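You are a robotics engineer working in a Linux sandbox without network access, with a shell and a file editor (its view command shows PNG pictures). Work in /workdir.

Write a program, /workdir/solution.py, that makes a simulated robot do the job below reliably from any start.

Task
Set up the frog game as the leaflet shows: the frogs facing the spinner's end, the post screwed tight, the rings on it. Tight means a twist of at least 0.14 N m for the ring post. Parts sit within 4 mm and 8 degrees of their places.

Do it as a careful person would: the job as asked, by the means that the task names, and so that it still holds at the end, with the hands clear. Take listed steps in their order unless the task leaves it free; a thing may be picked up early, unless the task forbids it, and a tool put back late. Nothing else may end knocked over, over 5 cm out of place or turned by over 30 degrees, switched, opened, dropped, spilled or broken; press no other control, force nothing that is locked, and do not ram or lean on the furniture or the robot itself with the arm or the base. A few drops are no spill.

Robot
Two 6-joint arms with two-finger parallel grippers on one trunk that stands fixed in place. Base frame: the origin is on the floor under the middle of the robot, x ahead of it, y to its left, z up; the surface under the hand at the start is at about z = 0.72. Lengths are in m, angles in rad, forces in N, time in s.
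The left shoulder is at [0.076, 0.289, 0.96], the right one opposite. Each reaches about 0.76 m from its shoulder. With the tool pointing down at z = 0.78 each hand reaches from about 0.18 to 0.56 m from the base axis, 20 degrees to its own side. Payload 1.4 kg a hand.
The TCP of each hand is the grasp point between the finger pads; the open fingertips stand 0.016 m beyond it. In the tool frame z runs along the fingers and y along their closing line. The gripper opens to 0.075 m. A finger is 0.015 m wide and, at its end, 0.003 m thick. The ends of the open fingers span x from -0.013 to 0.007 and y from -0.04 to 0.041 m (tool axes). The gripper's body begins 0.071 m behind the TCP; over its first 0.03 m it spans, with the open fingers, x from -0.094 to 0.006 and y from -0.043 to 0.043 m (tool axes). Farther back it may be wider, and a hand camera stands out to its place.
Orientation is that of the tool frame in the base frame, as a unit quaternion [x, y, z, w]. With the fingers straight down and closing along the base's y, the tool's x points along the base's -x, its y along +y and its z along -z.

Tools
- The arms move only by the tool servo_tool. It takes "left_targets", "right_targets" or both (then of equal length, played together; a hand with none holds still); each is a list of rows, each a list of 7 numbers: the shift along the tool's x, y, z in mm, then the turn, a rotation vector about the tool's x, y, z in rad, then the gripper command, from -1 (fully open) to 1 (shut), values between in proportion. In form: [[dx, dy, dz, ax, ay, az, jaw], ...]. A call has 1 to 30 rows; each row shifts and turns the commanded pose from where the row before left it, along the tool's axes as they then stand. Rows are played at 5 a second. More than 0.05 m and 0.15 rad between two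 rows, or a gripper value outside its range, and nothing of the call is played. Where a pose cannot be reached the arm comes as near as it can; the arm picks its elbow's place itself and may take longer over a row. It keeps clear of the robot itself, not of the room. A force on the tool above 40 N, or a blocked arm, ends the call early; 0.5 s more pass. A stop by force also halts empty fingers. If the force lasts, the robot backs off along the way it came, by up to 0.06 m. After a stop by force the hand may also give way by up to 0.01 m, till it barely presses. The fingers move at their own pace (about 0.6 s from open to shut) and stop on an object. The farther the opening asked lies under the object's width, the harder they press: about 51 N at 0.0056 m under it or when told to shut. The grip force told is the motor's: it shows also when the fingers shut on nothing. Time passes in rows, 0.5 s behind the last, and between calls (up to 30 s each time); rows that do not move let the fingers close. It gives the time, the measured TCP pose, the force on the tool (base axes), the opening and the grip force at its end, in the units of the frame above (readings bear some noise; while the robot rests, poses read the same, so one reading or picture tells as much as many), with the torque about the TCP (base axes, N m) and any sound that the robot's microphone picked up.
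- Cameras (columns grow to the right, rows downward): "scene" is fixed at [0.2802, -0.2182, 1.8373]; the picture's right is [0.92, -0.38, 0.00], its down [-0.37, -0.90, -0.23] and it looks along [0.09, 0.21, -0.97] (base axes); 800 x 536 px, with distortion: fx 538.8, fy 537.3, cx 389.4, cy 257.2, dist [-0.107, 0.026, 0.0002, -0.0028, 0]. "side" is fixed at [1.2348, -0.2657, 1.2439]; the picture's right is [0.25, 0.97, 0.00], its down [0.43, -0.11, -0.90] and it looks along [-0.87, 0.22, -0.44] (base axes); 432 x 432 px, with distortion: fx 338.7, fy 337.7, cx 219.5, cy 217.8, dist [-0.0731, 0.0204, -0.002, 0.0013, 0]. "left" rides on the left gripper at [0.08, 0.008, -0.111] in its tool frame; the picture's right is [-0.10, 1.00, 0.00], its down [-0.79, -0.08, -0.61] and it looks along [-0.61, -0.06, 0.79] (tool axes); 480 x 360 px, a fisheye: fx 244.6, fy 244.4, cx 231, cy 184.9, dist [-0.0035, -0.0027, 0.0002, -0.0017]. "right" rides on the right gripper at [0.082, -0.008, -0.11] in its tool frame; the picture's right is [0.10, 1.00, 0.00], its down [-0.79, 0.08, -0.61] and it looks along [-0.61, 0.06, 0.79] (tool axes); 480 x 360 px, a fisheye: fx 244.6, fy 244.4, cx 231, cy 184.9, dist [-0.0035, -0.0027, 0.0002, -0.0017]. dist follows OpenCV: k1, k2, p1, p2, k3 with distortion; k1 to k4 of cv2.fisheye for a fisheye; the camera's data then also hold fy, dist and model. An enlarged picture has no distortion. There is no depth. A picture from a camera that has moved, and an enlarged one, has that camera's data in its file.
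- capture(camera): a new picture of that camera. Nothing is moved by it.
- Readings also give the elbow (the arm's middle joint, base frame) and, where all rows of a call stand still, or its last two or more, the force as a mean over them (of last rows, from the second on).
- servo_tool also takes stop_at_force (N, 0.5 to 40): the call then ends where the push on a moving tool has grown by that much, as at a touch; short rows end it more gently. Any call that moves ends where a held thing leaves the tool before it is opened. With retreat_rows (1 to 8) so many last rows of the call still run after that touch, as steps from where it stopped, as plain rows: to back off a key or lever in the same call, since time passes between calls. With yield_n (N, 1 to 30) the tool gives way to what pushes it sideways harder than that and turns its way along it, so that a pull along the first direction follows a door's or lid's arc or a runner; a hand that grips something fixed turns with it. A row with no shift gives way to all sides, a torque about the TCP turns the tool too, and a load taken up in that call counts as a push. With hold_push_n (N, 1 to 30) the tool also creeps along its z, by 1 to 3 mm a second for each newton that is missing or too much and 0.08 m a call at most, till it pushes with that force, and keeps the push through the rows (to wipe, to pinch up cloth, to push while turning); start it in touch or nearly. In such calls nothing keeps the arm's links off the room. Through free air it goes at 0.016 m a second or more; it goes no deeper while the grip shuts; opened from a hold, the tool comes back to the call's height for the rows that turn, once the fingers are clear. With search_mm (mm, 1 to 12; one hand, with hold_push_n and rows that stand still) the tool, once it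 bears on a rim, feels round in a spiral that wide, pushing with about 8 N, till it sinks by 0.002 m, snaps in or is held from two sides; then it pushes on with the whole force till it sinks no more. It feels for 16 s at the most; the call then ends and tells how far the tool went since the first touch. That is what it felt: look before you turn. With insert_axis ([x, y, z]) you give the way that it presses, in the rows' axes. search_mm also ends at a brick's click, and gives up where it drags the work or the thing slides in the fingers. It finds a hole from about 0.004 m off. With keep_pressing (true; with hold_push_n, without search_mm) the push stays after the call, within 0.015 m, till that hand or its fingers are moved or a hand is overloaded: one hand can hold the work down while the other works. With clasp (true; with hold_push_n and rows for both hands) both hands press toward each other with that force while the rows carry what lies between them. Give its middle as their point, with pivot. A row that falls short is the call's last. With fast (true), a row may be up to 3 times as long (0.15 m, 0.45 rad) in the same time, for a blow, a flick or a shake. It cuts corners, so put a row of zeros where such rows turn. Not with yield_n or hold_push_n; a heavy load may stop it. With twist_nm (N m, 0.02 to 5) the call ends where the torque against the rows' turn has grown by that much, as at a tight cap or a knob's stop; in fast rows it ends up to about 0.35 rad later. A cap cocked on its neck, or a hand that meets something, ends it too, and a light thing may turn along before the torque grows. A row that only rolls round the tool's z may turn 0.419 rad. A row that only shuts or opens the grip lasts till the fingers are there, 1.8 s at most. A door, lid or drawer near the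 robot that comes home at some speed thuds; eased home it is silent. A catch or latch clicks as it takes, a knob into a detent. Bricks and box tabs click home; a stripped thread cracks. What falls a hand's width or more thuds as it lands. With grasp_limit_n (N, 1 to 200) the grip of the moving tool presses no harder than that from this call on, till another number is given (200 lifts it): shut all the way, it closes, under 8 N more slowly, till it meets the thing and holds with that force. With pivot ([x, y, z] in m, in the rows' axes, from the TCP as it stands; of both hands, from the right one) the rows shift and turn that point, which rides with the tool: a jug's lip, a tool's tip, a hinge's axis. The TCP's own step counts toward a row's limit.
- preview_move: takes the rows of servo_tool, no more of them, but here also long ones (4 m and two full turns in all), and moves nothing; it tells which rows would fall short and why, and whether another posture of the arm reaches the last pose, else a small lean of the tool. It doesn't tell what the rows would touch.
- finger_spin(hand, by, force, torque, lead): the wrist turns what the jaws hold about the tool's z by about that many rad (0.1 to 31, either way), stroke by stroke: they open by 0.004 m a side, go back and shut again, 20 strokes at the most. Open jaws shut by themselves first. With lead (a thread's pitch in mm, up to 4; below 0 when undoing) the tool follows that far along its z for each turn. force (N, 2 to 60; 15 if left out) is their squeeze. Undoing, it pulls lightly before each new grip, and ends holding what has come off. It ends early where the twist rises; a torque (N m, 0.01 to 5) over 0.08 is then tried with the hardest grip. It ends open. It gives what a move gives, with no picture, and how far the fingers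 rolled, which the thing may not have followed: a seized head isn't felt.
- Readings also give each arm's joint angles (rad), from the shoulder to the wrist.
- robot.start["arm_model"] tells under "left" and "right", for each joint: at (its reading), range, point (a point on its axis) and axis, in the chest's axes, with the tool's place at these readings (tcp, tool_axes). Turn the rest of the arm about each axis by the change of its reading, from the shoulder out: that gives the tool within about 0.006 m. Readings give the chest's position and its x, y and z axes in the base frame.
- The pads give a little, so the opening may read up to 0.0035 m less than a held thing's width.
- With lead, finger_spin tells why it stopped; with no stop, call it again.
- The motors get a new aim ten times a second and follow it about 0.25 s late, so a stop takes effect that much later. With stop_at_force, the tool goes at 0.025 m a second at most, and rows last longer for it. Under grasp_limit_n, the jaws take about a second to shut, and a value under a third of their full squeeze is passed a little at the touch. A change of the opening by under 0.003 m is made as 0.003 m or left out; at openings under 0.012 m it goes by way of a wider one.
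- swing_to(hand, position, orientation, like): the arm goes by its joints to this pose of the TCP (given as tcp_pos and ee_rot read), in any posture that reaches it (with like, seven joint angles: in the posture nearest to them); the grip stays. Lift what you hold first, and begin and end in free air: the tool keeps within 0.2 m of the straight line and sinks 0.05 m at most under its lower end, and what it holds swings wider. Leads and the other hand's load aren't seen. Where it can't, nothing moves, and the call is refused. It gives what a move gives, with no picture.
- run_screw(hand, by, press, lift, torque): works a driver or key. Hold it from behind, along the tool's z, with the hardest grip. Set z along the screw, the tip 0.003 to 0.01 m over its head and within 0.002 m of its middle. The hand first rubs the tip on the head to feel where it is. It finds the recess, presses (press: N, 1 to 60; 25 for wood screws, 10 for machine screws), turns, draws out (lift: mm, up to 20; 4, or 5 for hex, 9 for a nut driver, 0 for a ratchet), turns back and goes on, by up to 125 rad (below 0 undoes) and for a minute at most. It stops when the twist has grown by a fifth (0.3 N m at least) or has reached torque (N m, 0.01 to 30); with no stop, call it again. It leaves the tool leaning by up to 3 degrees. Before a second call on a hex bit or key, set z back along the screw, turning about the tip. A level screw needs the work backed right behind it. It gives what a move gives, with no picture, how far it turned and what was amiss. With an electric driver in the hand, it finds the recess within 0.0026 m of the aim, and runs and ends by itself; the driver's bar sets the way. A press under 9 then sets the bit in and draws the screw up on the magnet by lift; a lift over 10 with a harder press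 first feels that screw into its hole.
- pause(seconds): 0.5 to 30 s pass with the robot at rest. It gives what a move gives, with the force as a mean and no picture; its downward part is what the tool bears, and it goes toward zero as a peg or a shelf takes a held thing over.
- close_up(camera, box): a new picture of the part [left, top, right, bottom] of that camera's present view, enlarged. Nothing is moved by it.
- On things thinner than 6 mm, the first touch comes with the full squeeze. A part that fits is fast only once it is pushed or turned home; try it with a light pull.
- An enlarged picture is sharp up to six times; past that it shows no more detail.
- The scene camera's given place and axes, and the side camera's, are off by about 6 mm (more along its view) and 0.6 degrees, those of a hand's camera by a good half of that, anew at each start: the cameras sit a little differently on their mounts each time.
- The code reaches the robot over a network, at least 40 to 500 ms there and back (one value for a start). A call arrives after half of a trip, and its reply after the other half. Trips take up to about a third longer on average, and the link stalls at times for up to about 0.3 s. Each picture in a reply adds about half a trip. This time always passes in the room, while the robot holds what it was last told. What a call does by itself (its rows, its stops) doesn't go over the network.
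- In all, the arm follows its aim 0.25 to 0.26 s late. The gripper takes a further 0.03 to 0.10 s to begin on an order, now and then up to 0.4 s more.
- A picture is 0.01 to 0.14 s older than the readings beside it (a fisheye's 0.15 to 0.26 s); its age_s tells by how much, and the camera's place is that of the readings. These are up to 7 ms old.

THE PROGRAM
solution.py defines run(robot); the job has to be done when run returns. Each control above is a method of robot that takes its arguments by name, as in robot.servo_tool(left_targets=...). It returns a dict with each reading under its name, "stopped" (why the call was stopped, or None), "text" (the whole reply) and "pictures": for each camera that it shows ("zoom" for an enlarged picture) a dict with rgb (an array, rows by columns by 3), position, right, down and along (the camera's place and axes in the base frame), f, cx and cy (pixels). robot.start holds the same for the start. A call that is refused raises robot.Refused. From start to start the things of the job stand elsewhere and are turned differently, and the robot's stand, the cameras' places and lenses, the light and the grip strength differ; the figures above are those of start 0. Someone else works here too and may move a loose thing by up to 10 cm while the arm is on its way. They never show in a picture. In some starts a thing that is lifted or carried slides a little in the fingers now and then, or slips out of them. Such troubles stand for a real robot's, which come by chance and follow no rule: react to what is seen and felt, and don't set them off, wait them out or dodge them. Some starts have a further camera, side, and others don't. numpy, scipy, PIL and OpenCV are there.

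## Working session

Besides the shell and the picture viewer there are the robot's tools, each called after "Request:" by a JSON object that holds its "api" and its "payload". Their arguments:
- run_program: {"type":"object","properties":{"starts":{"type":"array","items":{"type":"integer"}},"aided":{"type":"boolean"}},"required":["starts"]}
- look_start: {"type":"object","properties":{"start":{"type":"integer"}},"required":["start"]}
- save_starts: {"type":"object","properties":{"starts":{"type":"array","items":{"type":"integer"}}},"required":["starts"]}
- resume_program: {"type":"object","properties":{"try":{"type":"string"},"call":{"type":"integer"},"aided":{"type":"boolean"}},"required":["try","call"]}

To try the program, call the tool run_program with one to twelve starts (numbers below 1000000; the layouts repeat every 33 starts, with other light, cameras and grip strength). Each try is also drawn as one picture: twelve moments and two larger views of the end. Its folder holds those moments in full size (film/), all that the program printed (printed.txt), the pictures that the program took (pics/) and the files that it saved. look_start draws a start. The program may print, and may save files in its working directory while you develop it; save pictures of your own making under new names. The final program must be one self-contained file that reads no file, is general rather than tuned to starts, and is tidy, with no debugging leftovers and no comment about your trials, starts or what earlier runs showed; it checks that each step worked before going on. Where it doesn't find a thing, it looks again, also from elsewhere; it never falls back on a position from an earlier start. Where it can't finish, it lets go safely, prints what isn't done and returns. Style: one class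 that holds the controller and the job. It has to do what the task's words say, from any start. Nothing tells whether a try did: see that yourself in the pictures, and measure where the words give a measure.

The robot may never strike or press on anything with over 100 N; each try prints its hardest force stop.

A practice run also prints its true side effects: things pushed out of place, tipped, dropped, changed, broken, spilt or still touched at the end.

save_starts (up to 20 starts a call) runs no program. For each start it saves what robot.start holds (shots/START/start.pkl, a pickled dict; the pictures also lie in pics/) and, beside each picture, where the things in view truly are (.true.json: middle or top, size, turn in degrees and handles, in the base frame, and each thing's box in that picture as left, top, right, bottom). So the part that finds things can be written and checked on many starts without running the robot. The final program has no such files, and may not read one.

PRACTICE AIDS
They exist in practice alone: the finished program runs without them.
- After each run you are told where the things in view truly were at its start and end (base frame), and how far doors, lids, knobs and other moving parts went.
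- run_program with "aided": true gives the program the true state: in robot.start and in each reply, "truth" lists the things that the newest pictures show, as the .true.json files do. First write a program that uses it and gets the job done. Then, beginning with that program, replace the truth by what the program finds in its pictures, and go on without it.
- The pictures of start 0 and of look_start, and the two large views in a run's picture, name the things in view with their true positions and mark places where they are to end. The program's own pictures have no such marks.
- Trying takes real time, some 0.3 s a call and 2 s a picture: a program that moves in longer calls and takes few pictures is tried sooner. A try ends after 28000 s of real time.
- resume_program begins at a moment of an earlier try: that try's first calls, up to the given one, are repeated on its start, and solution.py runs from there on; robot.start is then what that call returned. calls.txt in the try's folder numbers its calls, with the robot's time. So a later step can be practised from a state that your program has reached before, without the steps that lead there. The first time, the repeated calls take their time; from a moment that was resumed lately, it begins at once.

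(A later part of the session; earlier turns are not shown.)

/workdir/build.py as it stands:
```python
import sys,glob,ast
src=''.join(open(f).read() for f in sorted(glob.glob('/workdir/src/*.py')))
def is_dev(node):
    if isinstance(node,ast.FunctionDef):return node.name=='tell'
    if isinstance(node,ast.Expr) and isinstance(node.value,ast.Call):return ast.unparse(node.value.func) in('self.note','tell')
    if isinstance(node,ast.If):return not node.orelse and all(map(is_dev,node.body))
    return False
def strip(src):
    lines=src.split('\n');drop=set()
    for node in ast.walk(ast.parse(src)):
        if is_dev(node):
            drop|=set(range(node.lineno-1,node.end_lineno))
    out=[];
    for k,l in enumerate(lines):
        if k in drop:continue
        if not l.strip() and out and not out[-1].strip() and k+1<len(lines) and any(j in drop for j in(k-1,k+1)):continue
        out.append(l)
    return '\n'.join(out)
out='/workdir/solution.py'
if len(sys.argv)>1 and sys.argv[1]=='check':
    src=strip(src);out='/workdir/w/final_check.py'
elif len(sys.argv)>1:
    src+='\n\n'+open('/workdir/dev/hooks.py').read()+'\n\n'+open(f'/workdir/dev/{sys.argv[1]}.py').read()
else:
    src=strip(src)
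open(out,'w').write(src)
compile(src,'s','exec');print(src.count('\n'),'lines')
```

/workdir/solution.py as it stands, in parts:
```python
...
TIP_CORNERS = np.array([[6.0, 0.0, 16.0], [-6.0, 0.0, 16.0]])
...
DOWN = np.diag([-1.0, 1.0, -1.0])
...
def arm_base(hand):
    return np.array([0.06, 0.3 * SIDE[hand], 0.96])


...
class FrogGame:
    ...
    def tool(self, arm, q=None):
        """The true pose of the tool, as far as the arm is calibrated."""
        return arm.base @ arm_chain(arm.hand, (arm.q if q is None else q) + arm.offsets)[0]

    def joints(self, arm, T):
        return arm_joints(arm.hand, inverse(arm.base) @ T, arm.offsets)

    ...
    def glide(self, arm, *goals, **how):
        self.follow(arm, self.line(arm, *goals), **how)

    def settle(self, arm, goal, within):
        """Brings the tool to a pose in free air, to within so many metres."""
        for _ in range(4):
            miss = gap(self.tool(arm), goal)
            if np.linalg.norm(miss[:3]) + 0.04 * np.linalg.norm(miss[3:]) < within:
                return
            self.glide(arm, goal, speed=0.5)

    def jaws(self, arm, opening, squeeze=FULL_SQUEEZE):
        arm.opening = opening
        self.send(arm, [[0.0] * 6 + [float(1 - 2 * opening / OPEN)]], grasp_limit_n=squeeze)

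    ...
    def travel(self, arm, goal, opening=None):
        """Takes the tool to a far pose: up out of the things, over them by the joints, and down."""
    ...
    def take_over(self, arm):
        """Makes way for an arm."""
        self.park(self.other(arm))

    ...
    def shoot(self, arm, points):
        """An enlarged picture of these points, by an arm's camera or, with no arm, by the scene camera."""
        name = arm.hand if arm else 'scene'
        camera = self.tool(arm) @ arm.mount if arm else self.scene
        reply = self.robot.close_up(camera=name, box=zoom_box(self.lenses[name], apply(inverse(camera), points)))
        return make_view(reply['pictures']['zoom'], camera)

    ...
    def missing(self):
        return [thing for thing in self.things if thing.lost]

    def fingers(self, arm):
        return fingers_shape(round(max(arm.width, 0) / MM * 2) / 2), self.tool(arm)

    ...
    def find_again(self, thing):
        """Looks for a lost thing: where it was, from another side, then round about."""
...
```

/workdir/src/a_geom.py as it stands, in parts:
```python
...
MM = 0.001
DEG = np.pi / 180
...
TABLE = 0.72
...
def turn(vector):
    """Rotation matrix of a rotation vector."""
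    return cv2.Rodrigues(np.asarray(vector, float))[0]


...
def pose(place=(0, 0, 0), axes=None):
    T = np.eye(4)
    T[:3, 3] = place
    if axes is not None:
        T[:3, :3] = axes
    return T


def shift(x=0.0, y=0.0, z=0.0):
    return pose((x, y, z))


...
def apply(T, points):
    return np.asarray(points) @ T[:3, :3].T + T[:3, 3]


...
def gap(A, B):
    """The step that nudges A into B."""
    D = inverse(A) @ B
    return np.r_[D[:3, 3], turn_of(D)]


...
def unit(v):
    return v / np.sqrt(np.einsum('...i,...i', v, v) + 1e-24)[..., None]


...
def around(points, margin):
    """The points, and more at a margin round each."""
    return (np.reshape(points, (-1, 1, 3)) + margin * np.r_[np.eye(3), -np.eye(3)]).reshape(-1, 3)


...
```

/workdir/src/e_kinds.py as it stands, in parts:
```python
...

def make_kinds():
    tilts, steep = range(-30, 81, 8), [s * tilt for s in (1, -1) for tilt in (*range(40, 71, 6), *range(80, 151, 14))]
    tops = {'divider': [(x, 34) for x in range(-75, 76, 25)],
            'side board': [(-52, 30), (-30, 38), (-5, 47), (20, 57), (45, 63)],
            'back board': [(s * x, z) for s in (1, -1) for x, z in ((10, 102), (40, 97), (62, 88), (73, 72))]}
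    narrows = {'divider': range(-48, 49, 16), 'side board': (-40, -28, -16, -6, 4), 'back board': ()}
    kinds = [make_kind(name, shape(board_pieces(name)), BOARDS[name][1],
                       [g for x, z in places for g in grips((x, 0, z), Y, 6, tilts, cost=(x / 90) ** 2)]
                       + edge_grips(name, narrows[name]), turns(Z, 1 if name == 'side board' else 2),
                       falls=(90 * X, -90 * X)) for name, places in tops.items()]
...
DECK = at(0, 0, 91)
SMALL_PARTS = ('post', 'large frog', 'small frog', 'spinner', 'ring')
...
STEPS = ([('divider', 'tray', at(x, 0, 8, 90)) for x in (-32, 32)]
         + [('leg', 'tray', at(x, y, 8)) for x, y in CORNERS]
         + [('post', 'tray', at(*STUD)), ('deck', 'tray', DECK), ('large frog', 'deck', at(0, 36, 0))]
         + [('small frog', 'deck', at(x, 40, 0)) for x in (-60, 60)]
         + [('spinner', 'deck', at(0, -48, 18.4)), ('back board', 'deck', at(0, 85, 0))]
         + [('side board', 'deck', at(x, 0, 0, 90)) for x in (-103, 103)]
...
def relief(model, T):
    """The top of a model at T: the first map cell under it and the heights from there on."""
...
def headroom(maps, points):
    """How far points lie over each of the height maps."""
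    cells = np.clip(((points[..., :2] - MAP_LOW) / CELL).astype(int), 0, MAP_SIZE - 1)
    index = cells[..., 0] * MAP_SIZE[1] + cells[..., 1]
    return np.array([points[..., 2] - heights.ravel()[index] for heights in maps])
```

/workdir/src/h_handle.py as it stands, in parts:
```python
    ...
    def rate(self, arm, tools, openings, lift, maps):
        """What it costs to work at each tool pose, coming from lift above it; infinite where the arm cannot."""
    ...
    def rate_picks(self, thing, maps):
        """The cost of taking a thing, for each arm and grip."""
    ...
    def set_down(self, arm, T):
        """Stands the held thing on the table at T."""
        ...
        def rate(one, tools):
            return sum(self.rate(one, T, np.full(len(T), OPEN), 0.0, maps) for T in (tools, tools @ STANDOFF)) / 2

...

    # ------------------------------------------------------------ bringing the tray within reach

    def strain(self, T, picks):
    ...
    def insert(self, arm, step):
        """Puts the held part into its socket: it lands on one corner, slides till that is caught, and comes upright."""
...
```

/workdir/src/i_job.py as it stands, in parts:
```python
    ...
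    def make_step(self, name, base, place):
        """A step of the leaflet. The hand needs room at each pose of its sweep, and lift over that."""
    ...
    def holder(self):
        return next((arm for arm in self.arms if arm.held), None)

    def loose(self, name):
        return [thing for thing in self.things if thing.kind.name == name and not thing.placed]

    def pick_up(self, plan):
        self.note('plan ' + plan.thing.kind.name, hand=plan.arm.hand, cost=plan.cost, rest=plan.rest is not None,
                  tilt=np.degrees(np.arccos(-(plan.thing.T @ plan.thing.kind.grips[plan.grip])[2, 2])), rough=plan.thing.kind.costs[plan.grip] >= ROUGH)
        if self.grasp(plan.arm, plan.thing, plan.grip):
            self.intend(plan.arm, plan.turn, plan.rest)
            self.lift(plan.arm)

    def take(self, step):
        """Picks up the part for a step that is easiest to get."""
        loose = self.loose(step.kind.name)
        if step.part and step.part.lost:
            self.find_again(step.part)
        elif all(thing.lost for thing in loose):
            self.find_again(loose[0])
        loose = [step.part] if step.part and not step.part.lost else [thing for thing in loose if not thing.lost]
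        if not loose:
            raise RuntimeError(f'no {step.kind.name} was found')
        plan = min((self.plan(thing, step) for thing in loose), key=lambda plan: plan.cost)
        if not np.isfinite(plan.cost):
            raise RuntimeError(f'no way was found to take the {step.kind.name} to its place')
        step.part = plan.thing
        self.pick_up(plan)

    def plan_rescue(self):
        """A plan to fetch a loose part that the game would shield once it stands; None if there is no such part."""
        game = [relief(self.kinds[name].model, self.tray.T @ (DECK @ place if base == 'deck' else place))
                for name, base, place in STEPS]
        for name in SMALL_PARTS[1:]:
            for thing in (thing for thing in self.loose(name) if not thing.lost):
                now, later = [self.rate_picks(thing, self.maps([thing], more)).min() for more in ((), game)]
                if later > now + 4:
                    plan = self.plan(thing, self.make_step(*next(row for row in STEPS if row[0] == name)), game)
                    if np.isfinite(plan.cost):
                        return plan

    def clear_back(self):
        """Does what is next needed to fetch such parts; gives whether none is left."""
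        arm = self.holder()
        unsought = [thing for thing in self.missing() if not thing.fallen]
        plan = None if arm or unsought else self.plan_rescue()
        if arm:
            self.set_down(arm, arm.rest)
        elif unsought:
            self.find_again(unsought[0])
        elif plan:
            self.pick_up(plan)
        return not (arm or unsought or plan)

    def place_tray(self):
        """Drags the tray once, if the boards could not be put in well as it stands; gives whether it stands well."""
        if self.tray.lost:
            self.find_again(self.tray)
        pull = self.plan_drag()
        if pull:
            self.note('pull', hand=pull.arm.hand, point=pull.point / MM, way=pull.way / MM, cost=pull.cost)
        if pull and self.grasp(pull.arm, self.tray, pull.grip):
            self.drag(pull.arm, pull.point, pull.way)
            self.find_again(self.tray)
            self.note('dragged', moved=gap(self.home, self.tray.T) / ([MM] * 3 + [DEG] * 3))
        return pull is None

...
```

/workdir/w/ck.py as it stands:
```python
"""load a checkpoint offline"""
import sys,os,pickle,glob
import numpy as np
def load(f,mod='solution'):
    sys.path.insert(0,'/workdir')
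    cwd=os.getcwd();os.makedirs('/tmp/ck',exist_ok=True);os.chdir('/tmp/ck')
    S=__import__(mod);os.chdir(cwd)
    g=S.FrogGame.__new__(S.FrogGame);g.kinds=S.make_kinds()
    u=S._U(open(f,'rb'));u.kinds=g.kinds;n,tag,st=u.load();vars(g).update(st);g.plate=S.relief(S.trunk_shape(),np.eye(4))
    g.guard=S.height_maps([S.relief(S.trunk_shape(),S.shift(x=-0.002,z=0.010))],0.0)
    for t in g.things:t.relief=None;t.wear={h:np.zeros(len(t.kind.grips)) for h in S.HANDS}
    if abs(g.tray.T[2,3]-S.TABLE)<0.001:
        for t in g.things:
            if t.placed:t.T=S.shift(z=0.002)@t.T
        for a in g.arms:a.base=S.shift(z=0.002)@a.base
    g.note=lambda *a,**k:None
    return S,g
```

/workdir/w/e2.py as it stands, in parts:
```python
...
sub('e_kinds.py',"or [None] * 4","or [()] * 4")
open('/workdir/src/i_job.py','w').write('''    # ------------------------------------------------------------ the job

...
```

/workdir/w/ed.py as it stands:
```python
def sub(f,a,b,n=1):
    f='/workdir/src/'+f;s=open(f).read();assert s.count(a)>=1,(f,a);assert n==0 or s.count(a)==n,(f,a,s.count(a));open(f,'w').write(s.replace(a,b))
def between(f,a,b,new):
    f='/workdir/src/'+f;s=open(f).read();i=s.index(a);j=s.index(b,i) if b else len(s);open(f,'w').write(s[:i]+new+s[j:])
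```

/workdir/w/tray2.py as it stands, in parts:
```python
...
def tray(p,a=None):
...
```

```bash
cd /workdir/w && cat > e1.py <<'E'
from ed import *
H='/workdir/src/h_handle.py';J='/workdir/src/i_job.py';K='/workdir/src/e_kinds.py'
sub(H,'''    # ------------------------------------------------------------ bringing the tray within reach
''','''    # ------------------------------------------------------------ bringing things within reach

    def plan_rake(self, thing):
        """The arm, the tool poses and the way of a stroke that draws a thing to where it can be taken; else None."""
        kind, maps, middle = thing.kind, self.maps([thing]), apply(thing.T, thing.kind.middle)
        arm = min(self.arms, key=lambda arm: np.linalg.norm(middle - arm_base(arm.hand)))
        outward = unit((middle - arm_base(arm.hand)) * (1, 1, 0))
        skin, best = apply(thing.T, kind.skin), Record(cost=np.inf, way=None)
        edge = np.r_[middle[:2], TABLE] + outward * ((skin - middle) @ outward).max()
        shares, shorts = np.linspace(0, 1, 4), np.arange(-12, min(kind.radius / MM, 20), 4) * MM
        axes, hooks = rake_poses(np.arctan2(outward[1], outward[0]), shares)
        for angle, length in itertools.product(range(-30, 31, 15), (0.035, 0.05, 0.065, 0.08)):
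            way = -length * turn(Z * angle * DEG) @ outward
            if headroom(maps, skin + shares[:, None, None] * way)[1].min() < -MM:
                continue
            there = Record(kind=kind, T=pose(way) @ thing.T, wear=thing.wear)
            cost = np.sort(self.rate_picks(there, maps), None)[:6].mean() + 0.02 * abs(angle)
            for short in shorts[cost + 150 * (shorts - shorts[0]) < best.cost]:
                tools = pose(edge - short * outward + 2 * MM * Z) @ hooks
                tools[..., :3, 3] += shares[:, None] * way
                costs = self.rate(arm, tools.reshape(-1, 4, 4), np.zeros(tools.size // 16), 0.02, maps)
                costs = cost + 150 * (short - shorts[0]) + costs.reshape(len(tools), -1).mean(1) + 2 * (1 + axes @ unit(way))
                if costs.min() < best.cost:
                    best = Record(cost=costs.min(), arm=arm, tools=tools[np.argmin(costs)], way=way)
        return None if best.way is None else best

    def rake(self, thing):
        """Looks at a thing that no grip reaches; if that is so, draws it nearer with the shut fingers."""
        thing.lost = True
        self.find_again(thing)
        if thing.lost or np.isfinite(self.rate_picks(thing, self.maps([thing]))).any():
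            return
        stroke = self.plan_rake(thing)
        if stroke is None:
            raise RuntimeError(f'the {thing.kind.name} is out of reach')
        arm, first, *others = stroke.arm, *stroke.tools
        self.note('rake ' + thing.kind.name, at=thing.T[:3, 3] / MM, way=stroke.way / MM, cost=stroke.cost, tcp=first[:3, 3] / MM, z=first[:3, 2], x=first[:3, 0])
        self.take_over(arm)
        self.travel(arm, shift(z=0.03) @ first, 0.0)
        self.settle(arm, shift(z=0.03) @ first, 2 * MM)
        self.glide(arm, first, speed=0.3, free=False)
        self.note('hooked', self.shoot(arm, around(thing.T[:3, 3], 0.06)), miss=gap(first, self.tool(arm)) / ([MM] * 3 + [DEG] * 3))
        self.glide(arm, *shift(z=-0.012) @ others, speed=0.15, free=False)
        self.note('raked', self.shoot(arm, around(thing.T[:3, 3] + stroke.way, 0.06)), miss=gap(others[-1], self.tool(arm)) / ([MM] * 3 + [DEG] * 3))
        self.glide(arm, shift(z=0.035) @ others[-1], speed=0.3)
        self.jaws(arm, 40 * MM)
        thing.T = pose(0.8 * stroke.way) @ thing.T
        thing.lost = True
''')
sub(K,'''def make_kinds():
''','''def rake_poses(bearing, shares):
    """Headings and runs of tool poses with the lowest fingertip corner at the origin; some runs steepen on the way."""
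    tips, headings, runs = np.r_[TIP_CORNERS + 3 * Y, TIP_CORNERS - 3 * Y] * MM, [], []
    for yaw, tilt, roll, rise in itertools.product(range(-30, 31, 15), range(44, 63, 6), (-90, -65, 65, 90), (0, 16)):
        swing = turn(Z * (bearing + yaw * DEG))
        run = [swing @ turn(-Y * (tilt - rise * share) * DEG) @ turn(Z * roll * DEG) @ DOWN for share in shares]
        headings.append(swing[:, 0])
        runs.append([pose(-axes @ tips[np.argmin(tips @ axes[2])], axes) for axes in run])
    return np.array(headings), np.array(runs)


def make_kinds():
''')
sub(J,'''        if not np.isfinite(plan.cost):
            raise RuntimeError(f'no way was found to take the {step.kind.name} to its place')
        step.part = plan.thing
        self.pick_up(plan)
''','''        if np.isfinite(plan.cost):
            step.part = plan.thing
            self.pick_up(plan)
        elif step.kind.name in SMALL_PARTS and np.isinf(self.rate_picks(plan.thing, self.maps([plan.thing]))).all():
            self.rake(plan.thing)
        else:
            raise RuntimeError(f'no way was found to take the {step.kind.name} to its place')
''')
between(J,'''    def plan_rescue(self):''','''    def place_tray(self):''','''    def plan_rescue(self):
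        """A plan to fetch a loose part that the game would shield once it stands; None if there is no such part.

        The plan has no arm if the part has to be raked in first: no grip reaches it, even with the other parts gone.
        """
        game = [relief(self.kinds[name].model, self.tray.T @ (DECK @ place if base == 'deck' else place))
                for name, base, place in STEPS]
        parts = [thing for name, _, _ in STEPS for thing in self.loose(name)]
        for name in SMALL_PARTS[1:]:
            for thing in (thing for thing in self.loose(name) if not thing.lost):
                now, later = [self.rate_picks(thing, self.maps([thing], more)).min() for more in ((), game)]
                if np.isinf(now) and np.isinf(self.rate_picks(thing, self.maps(parts, game))).all():
                    if self.plan_rake(thing):
                        return Record(thing=thing, arm=None)
                elif later > now + 4:
                    plan = self.plan(thing, self.make_step(*next(row for row in STEPS if row[0] == name)), game)
                    if np.isfinite(plan.cost):
                        return plan

    def clear_back(self):
        """Does what is next needed to fetch such parts; gives whether none is left."""
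        arm = self.holder()
        unsought = [thing for thing in self.missing() if not thing.fallen]
        plan = None if arm or unsought else self.plan_rescue()
        if arm:
            self.set_down(arm, arm.rest)
        elif unsought:
            self.find_again(unsought[0])
        elif plan and plan.arm:
            self.pick_up(plan)
        elif plan:
            self.rake(plan.thing)
        return not (arm or unsought or plan)

''')
E
cat ed.py; python3 e1.py; cd ..; grep -n "class Record" -A8 src/a_geom.py; grep -n "^Record" src/a_geom.py;  python3 build.py p3; cat > w/rake2.py <<'E'
import sys,glob,time;sys.path.insert(0,'/workdir/w')
from ck import *
S,g=load(glob.glob('/workdir/runs/066_start28/ck_*_6_*.pkl')[0])
from solution import *
def show(g,th):
    t=time.time();p=g.plan_rake(th);print(th.kind.name,th.T[:3,3].round(3),'t',round(time.time()-t,1))
    if p:
        print('  cost',p.cost,'way',p.way/MM,'tcp',p.tools[0][:3,3]-apply(th.T,th.kind.middle),'z',p.tools[0][:3,2],p.tools[-1][:3,2],'x',p.tools[0][:3,0],'room',g.joints(p.arm,p.tools)[1],g.joints(p.arm,shift(z=-0.012)@p.tools)[1])
        T=th.T;th.T=pose(p.way)@T
        st=g.make_step(*next(r for r in STEPS if r[0]==th.kind.name));pl=g.plan(th,st);print('  then',np.isfinite(g.rate_picks(th,g.maps([th]))).sum(),pl.cost,pl.rest is not None);th.T=T
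for f in glob.glob('/workdir/runs/066_start28/ck_*_[06]_*.pkl'):
  S,g=load(f);print(f)
  for t in g.things:
    if t.kind.name in('post','spinner'):show(g,t)
S,g=load(glob.glob('/workdir/runs/066_start32/ck_*_0_*.pkl')[0])
show(g,max(g.loose('ring'),key=lambda t:t.T[0,3]));print(g.plan_rescue().arm)
E
OMP_NUM_THREADS=1 python3 w/rake2.py; python3 - <<'E'
import json
for s in(28,30,32):
    d=json.load(open(f'/workdir/shots/{s}/pics/000_scene.true.json'))
    print(s,str(d)[:1500])
E
```

```text
def sub(f,a,b,n=1):
    f='/workdir/src/'+f;s=open(f).read();assert s.count(a)>=1,(f,a);assert n==0 or s.count(a)==n,(f,a,s.count(a));open(f,'w').write(s.replace(a,b))
def between(f,a,b,new):
    f='/workdir/src/'+f;s=open(f).read();i=s.index(a);j=s.index(b,i) if b else len(s);open(f,'w').write(s[:i]+new+s[j:])
2575 lines
/workdir/runs/066_start28/ck_0199_6_384.20.pkl
28 {'time_s': 0.0, 'things': [{'name': 'green game deck', 'centre': [0.545, 0.319, 0.76], 'size': [0.24, 0.2, 0.036], 'yaw': -93.0, 'tilt': 0, 'foot_top_z': [0.742, 0.778], 'box': [198, 298, 349, 448]}, {'name': 'blue lane divider', 'centre': [0.54, -0.192, 0.748], 'size': [0.182, 0.006, 0.044], 'yaw': -4.0, 'tilt': 0, 'foot_top_z': [0.726, 0.77], 'box': [392, 166, 455, 223]}, {'name': 'red side board', 'centre': [0.535, -0.268, 0.763], 'size': [0.13, 0.006, 0.075], 'yaw': -4.0, 'tilt': 0, 'foot_top_z': [0.726, 0.801], 'box': [421, 144, 468, 194]}, {'name': 'blue lane divider', 'centre': [0.537, -0.23, 0.748], 'size': [0.182, 0.006, 0.044], 'yaw': -4.0, 'tilt': 0, 'foot_top_z': [0.726, 0.77], 'box': [403, 155, 466, 212]}, {'name': 'red side board', 'centre': [0.532, -0.306, 0.763], 'size': [0.13, 0.006, 0.075], 'yaw': -4.0, 'tilt': 0, 'foot_top_z': [0.726, 0.801], 'box': [432, 133, 478, 183]}, {'name': 'yellow back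 board', 'centre': [0.529, -0.344, 0.783], 'size': [0.17, 0.006, 0.115], 'yaw': -4.0, 'tilt': 0, 'foot_top_z': [0.726, 0.841], 'box': [436, 115, 498, 177]}, {'name': 'game leg', 'centre': [0.39, 0.335, 0.77], 'size': [0.018, 0.018, 0.09], 'yaw': -95.0, 'tilt': 0, 'foot_top_z': [0.725, 0.815], 'box': [320, 413, 335, 431]}, {'name': 'game leg', 'centre': [0.385, 0.284, 0.77], 'size': [0.018, 0.018, 0.09], 'yaw': -95.0, 'tilt': 0, 'foot_top_z': [0.725, 0.815], 'box': [339, 394, 352, 411]}, {'name': 'game leg', 'centre': [0.38, 0.232, 0.77], 'size': [0.018, 0.018, 0.09], '
30 {'time_s': 0.0, 'things': [{'name': 'green game deck', 'centre': [0.596, 0.424, 0.76], 'size': [0.24, 0.2, 0.036], 'yaw': -91.0, 'tilt': 0, 'foot_top_z': [0.742, 0.778], 'box': [140, 226, 249, 323]}, {'name': 'blue lane divider', 'centre': [0.653, -0.013, 0.748], 'size': [0.182, 0.006, 0.044], 'yaw': 5.0, 'tilt': 0, 'foot_top_z': [0.726, 0.77], 'box': [376, 187, 395, 268]}, {'name': 'red side board', 'centre': [0.659, -0.088, 0.763], 'size': [0.13, 0.006, 0.075], 'yaw': 5.0, 'tilt': 0, 'foot_top_z': [0.726, 0.801], 'box': [411, 186, 426, 250]}, {'name': 'blue lane divider', 'centre': [0.656, -0.051, 0.748], 'size': [0.182, 0.006, 0.044], 'yaw': 5.0, 'tilt': 0, 'foot_top_z': [0.726, 0.77], 'box': [392, 184, 412, 264]}, {'name': 'red side board', 'centre': [0.663, -0.126, 0.763], 'size': [0.13, 0.006, 0.075], 'yaw': 5.0, 'tilt': 0, 'foot_top_z': [0.726, 0.801], 'box': [427, 182, 443, 247]}, {'name': 'yellow back board', 'centre': [0.666, -0.164, 0.783], 'size': [0.17, 0.006, 0.115], 'yaw': 5.0, 'tilt': 0, 'foot_top_z': [0.726, 0.841], 'box': [440, 171, 463, 252]}, {'name': 'game leg', 'centre': [0.382, 0.522, 0.77], 'size': [0.018, 0.018, 0.09], 'yaw': -83.0, 'tilt': 0, 'foot_top_z': [0.725, 0.815], 'box':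 [141, 365, 160, 379]}, {'name': 'game leg', 'centre': [0.388, 0.47, 0.77], 'size': [0.018, 0.018, 0.09], 'yaw': -83.0, 'tilt': 0, 'foot_top_z': [0.725, 0.815], 'box': [165, 359, 183, 374]}, {'name': 'game leg', 'centre': [0.394, 0.419, 0.77], 'size': [0.018, 0.018, 0.09], 'ya
32 {'time_s': 0.0, 'things': [{'name': 'green game deck', 'centre': [0.477, 0.419, 0.76], 'size': [0.24, 0.2, 0.036], 'yaw': -80.0, 'tilt': 0, 'foot_top_z': [0.742, 0.778], 'box': [484, 249, 613, 354]}, {'name': 'blue lane divider', 'centre': [0.535, -0.082, 0.748], 'size': [0.182, 0.006, 0.044], 'yaw': -5.0, 'tilt': 0, 'foot_top_z': [0.726, 0.77], 'box': [267, 239, 301, 334]}, {'name': 'red side board', 'centre': [0.527, -0.158, 0.763], 'size': [0.13, 0.006, 0.075], 'yaw': -5.0, 'tilt': 0, 'foot_top_z': [0.726, 0.801], 'box': [228, 243, 260, 311]}, {'name': 'blue lane divider', 'centre': [0.531, -0.12, 0.748], 'size': [0.182, 0.006, 0.044], 'yaw': -5.0, 'tilt': 0, 'foot_top_z': [0.726, 0.77], 'box': [247, 235, 282, 329]}, {'name': 'red side board', 'centre': [0.524, -0.195, 0.763], 'size': [0.13, 0.006, 0.075], 'yaw': -5.0, 'tilt': 0, 'foot_top_z': [0.726, 0.801], 'box': [208, 238, 241, 306]}, {'name': 'yellow back board', 'centre': [0.52, -0.233, 0.783], 'size': [0.17, 0.006, 0.115], 'yaw': -5.0, 'tilt': 0, 'foot_top_z': [0.726, 0.841], 'box': [184, 219, 226, 311]}, {'name': 'game leg', 'centre': [0.301, 0.45, 0.77], 'size': [0.018, 0.018, 0.09], 'yaw': -98.0, 'tilt': 0, 'foot_top_z': [0.725, 0.815], 'box': [568, 205, 589, 223]}, {'name': 'game leg', 'centre': [0.294, 0.399, 0.77], 'size': [0.018, 0.018, 0.09], 'yaw': -98.0, 'tilt': 0, 'foot_top_z': [0.725, 0.815], 'box': [542, 196, 563, 215]}, {'name': 'game leg', 'centre': [0.287, 0.347, 0.77], 'size': [0.018, 0.018, 0.09], Traceback (most recent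 call last):
  File "/workdir/w/e1.py", line 3, in <module>
    sub(H,'''    # ------------------------------------------------------------ bringing the tray within reach
    ~~~^^^^^^^^^^^^^^^^^^^^^^^^^^^^^^^^^^^^^^^^^^^^^^^^^^^^^^^^^^^^^^^^^^^^^^^^^^^^^^^^^^^^^^^^^^^^^^^^^^^^^^^
    ''','''    # ------------------------------------------------------------ bringing things within reach
    ^^^^^^^^^^^^^^^^^^^^^^^^^^^^^^^^^^^^^^^^^^^^^^^^^^^^^^^^^^^^^^^^^^^^^^^^^^^^^^^^^^^^^^^^^^^^^^^^^^^^^^
    ...<46 lines>...
            thing.lost = True
            ^^^^^^^^^^^^^^^^^
    ''')
    ^^^^
  File "/workdir/w/ed.py", line 2, in sub
    f='/workdir/src/'+f;s=open(f).read();assert s.count(a)>=1,(f,a);assert n==0 or s.count(a)==n,(f,a,s.count(a));open(f,'w').write(s.replace(a,b))
                          ~~~~^^^
FileNotFoundError: [Errno 2] No such file or directory: '/workdir/src//workdir/src/h_handle.py'
Traceback (most recent call last):
  File "/workdir/w/rake2.py", line 14, in <module>
    if t.kind.name in('post','spinner'):show(g,t)
                                        ~~~~^^^^^
  File "/workdir/w/rake2.py", line 6, in show
    t=time.time();p=g.plan_rake(th);print(th.kind.name,th.T[:3,3].round(3),'t',round(time.time()-t,1))
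                    ^^^^^^^^^^^
AttributeError: 'FrogGame' object has no attribute 'plan_rake'. Did you mean: 'plan_drag'?
```

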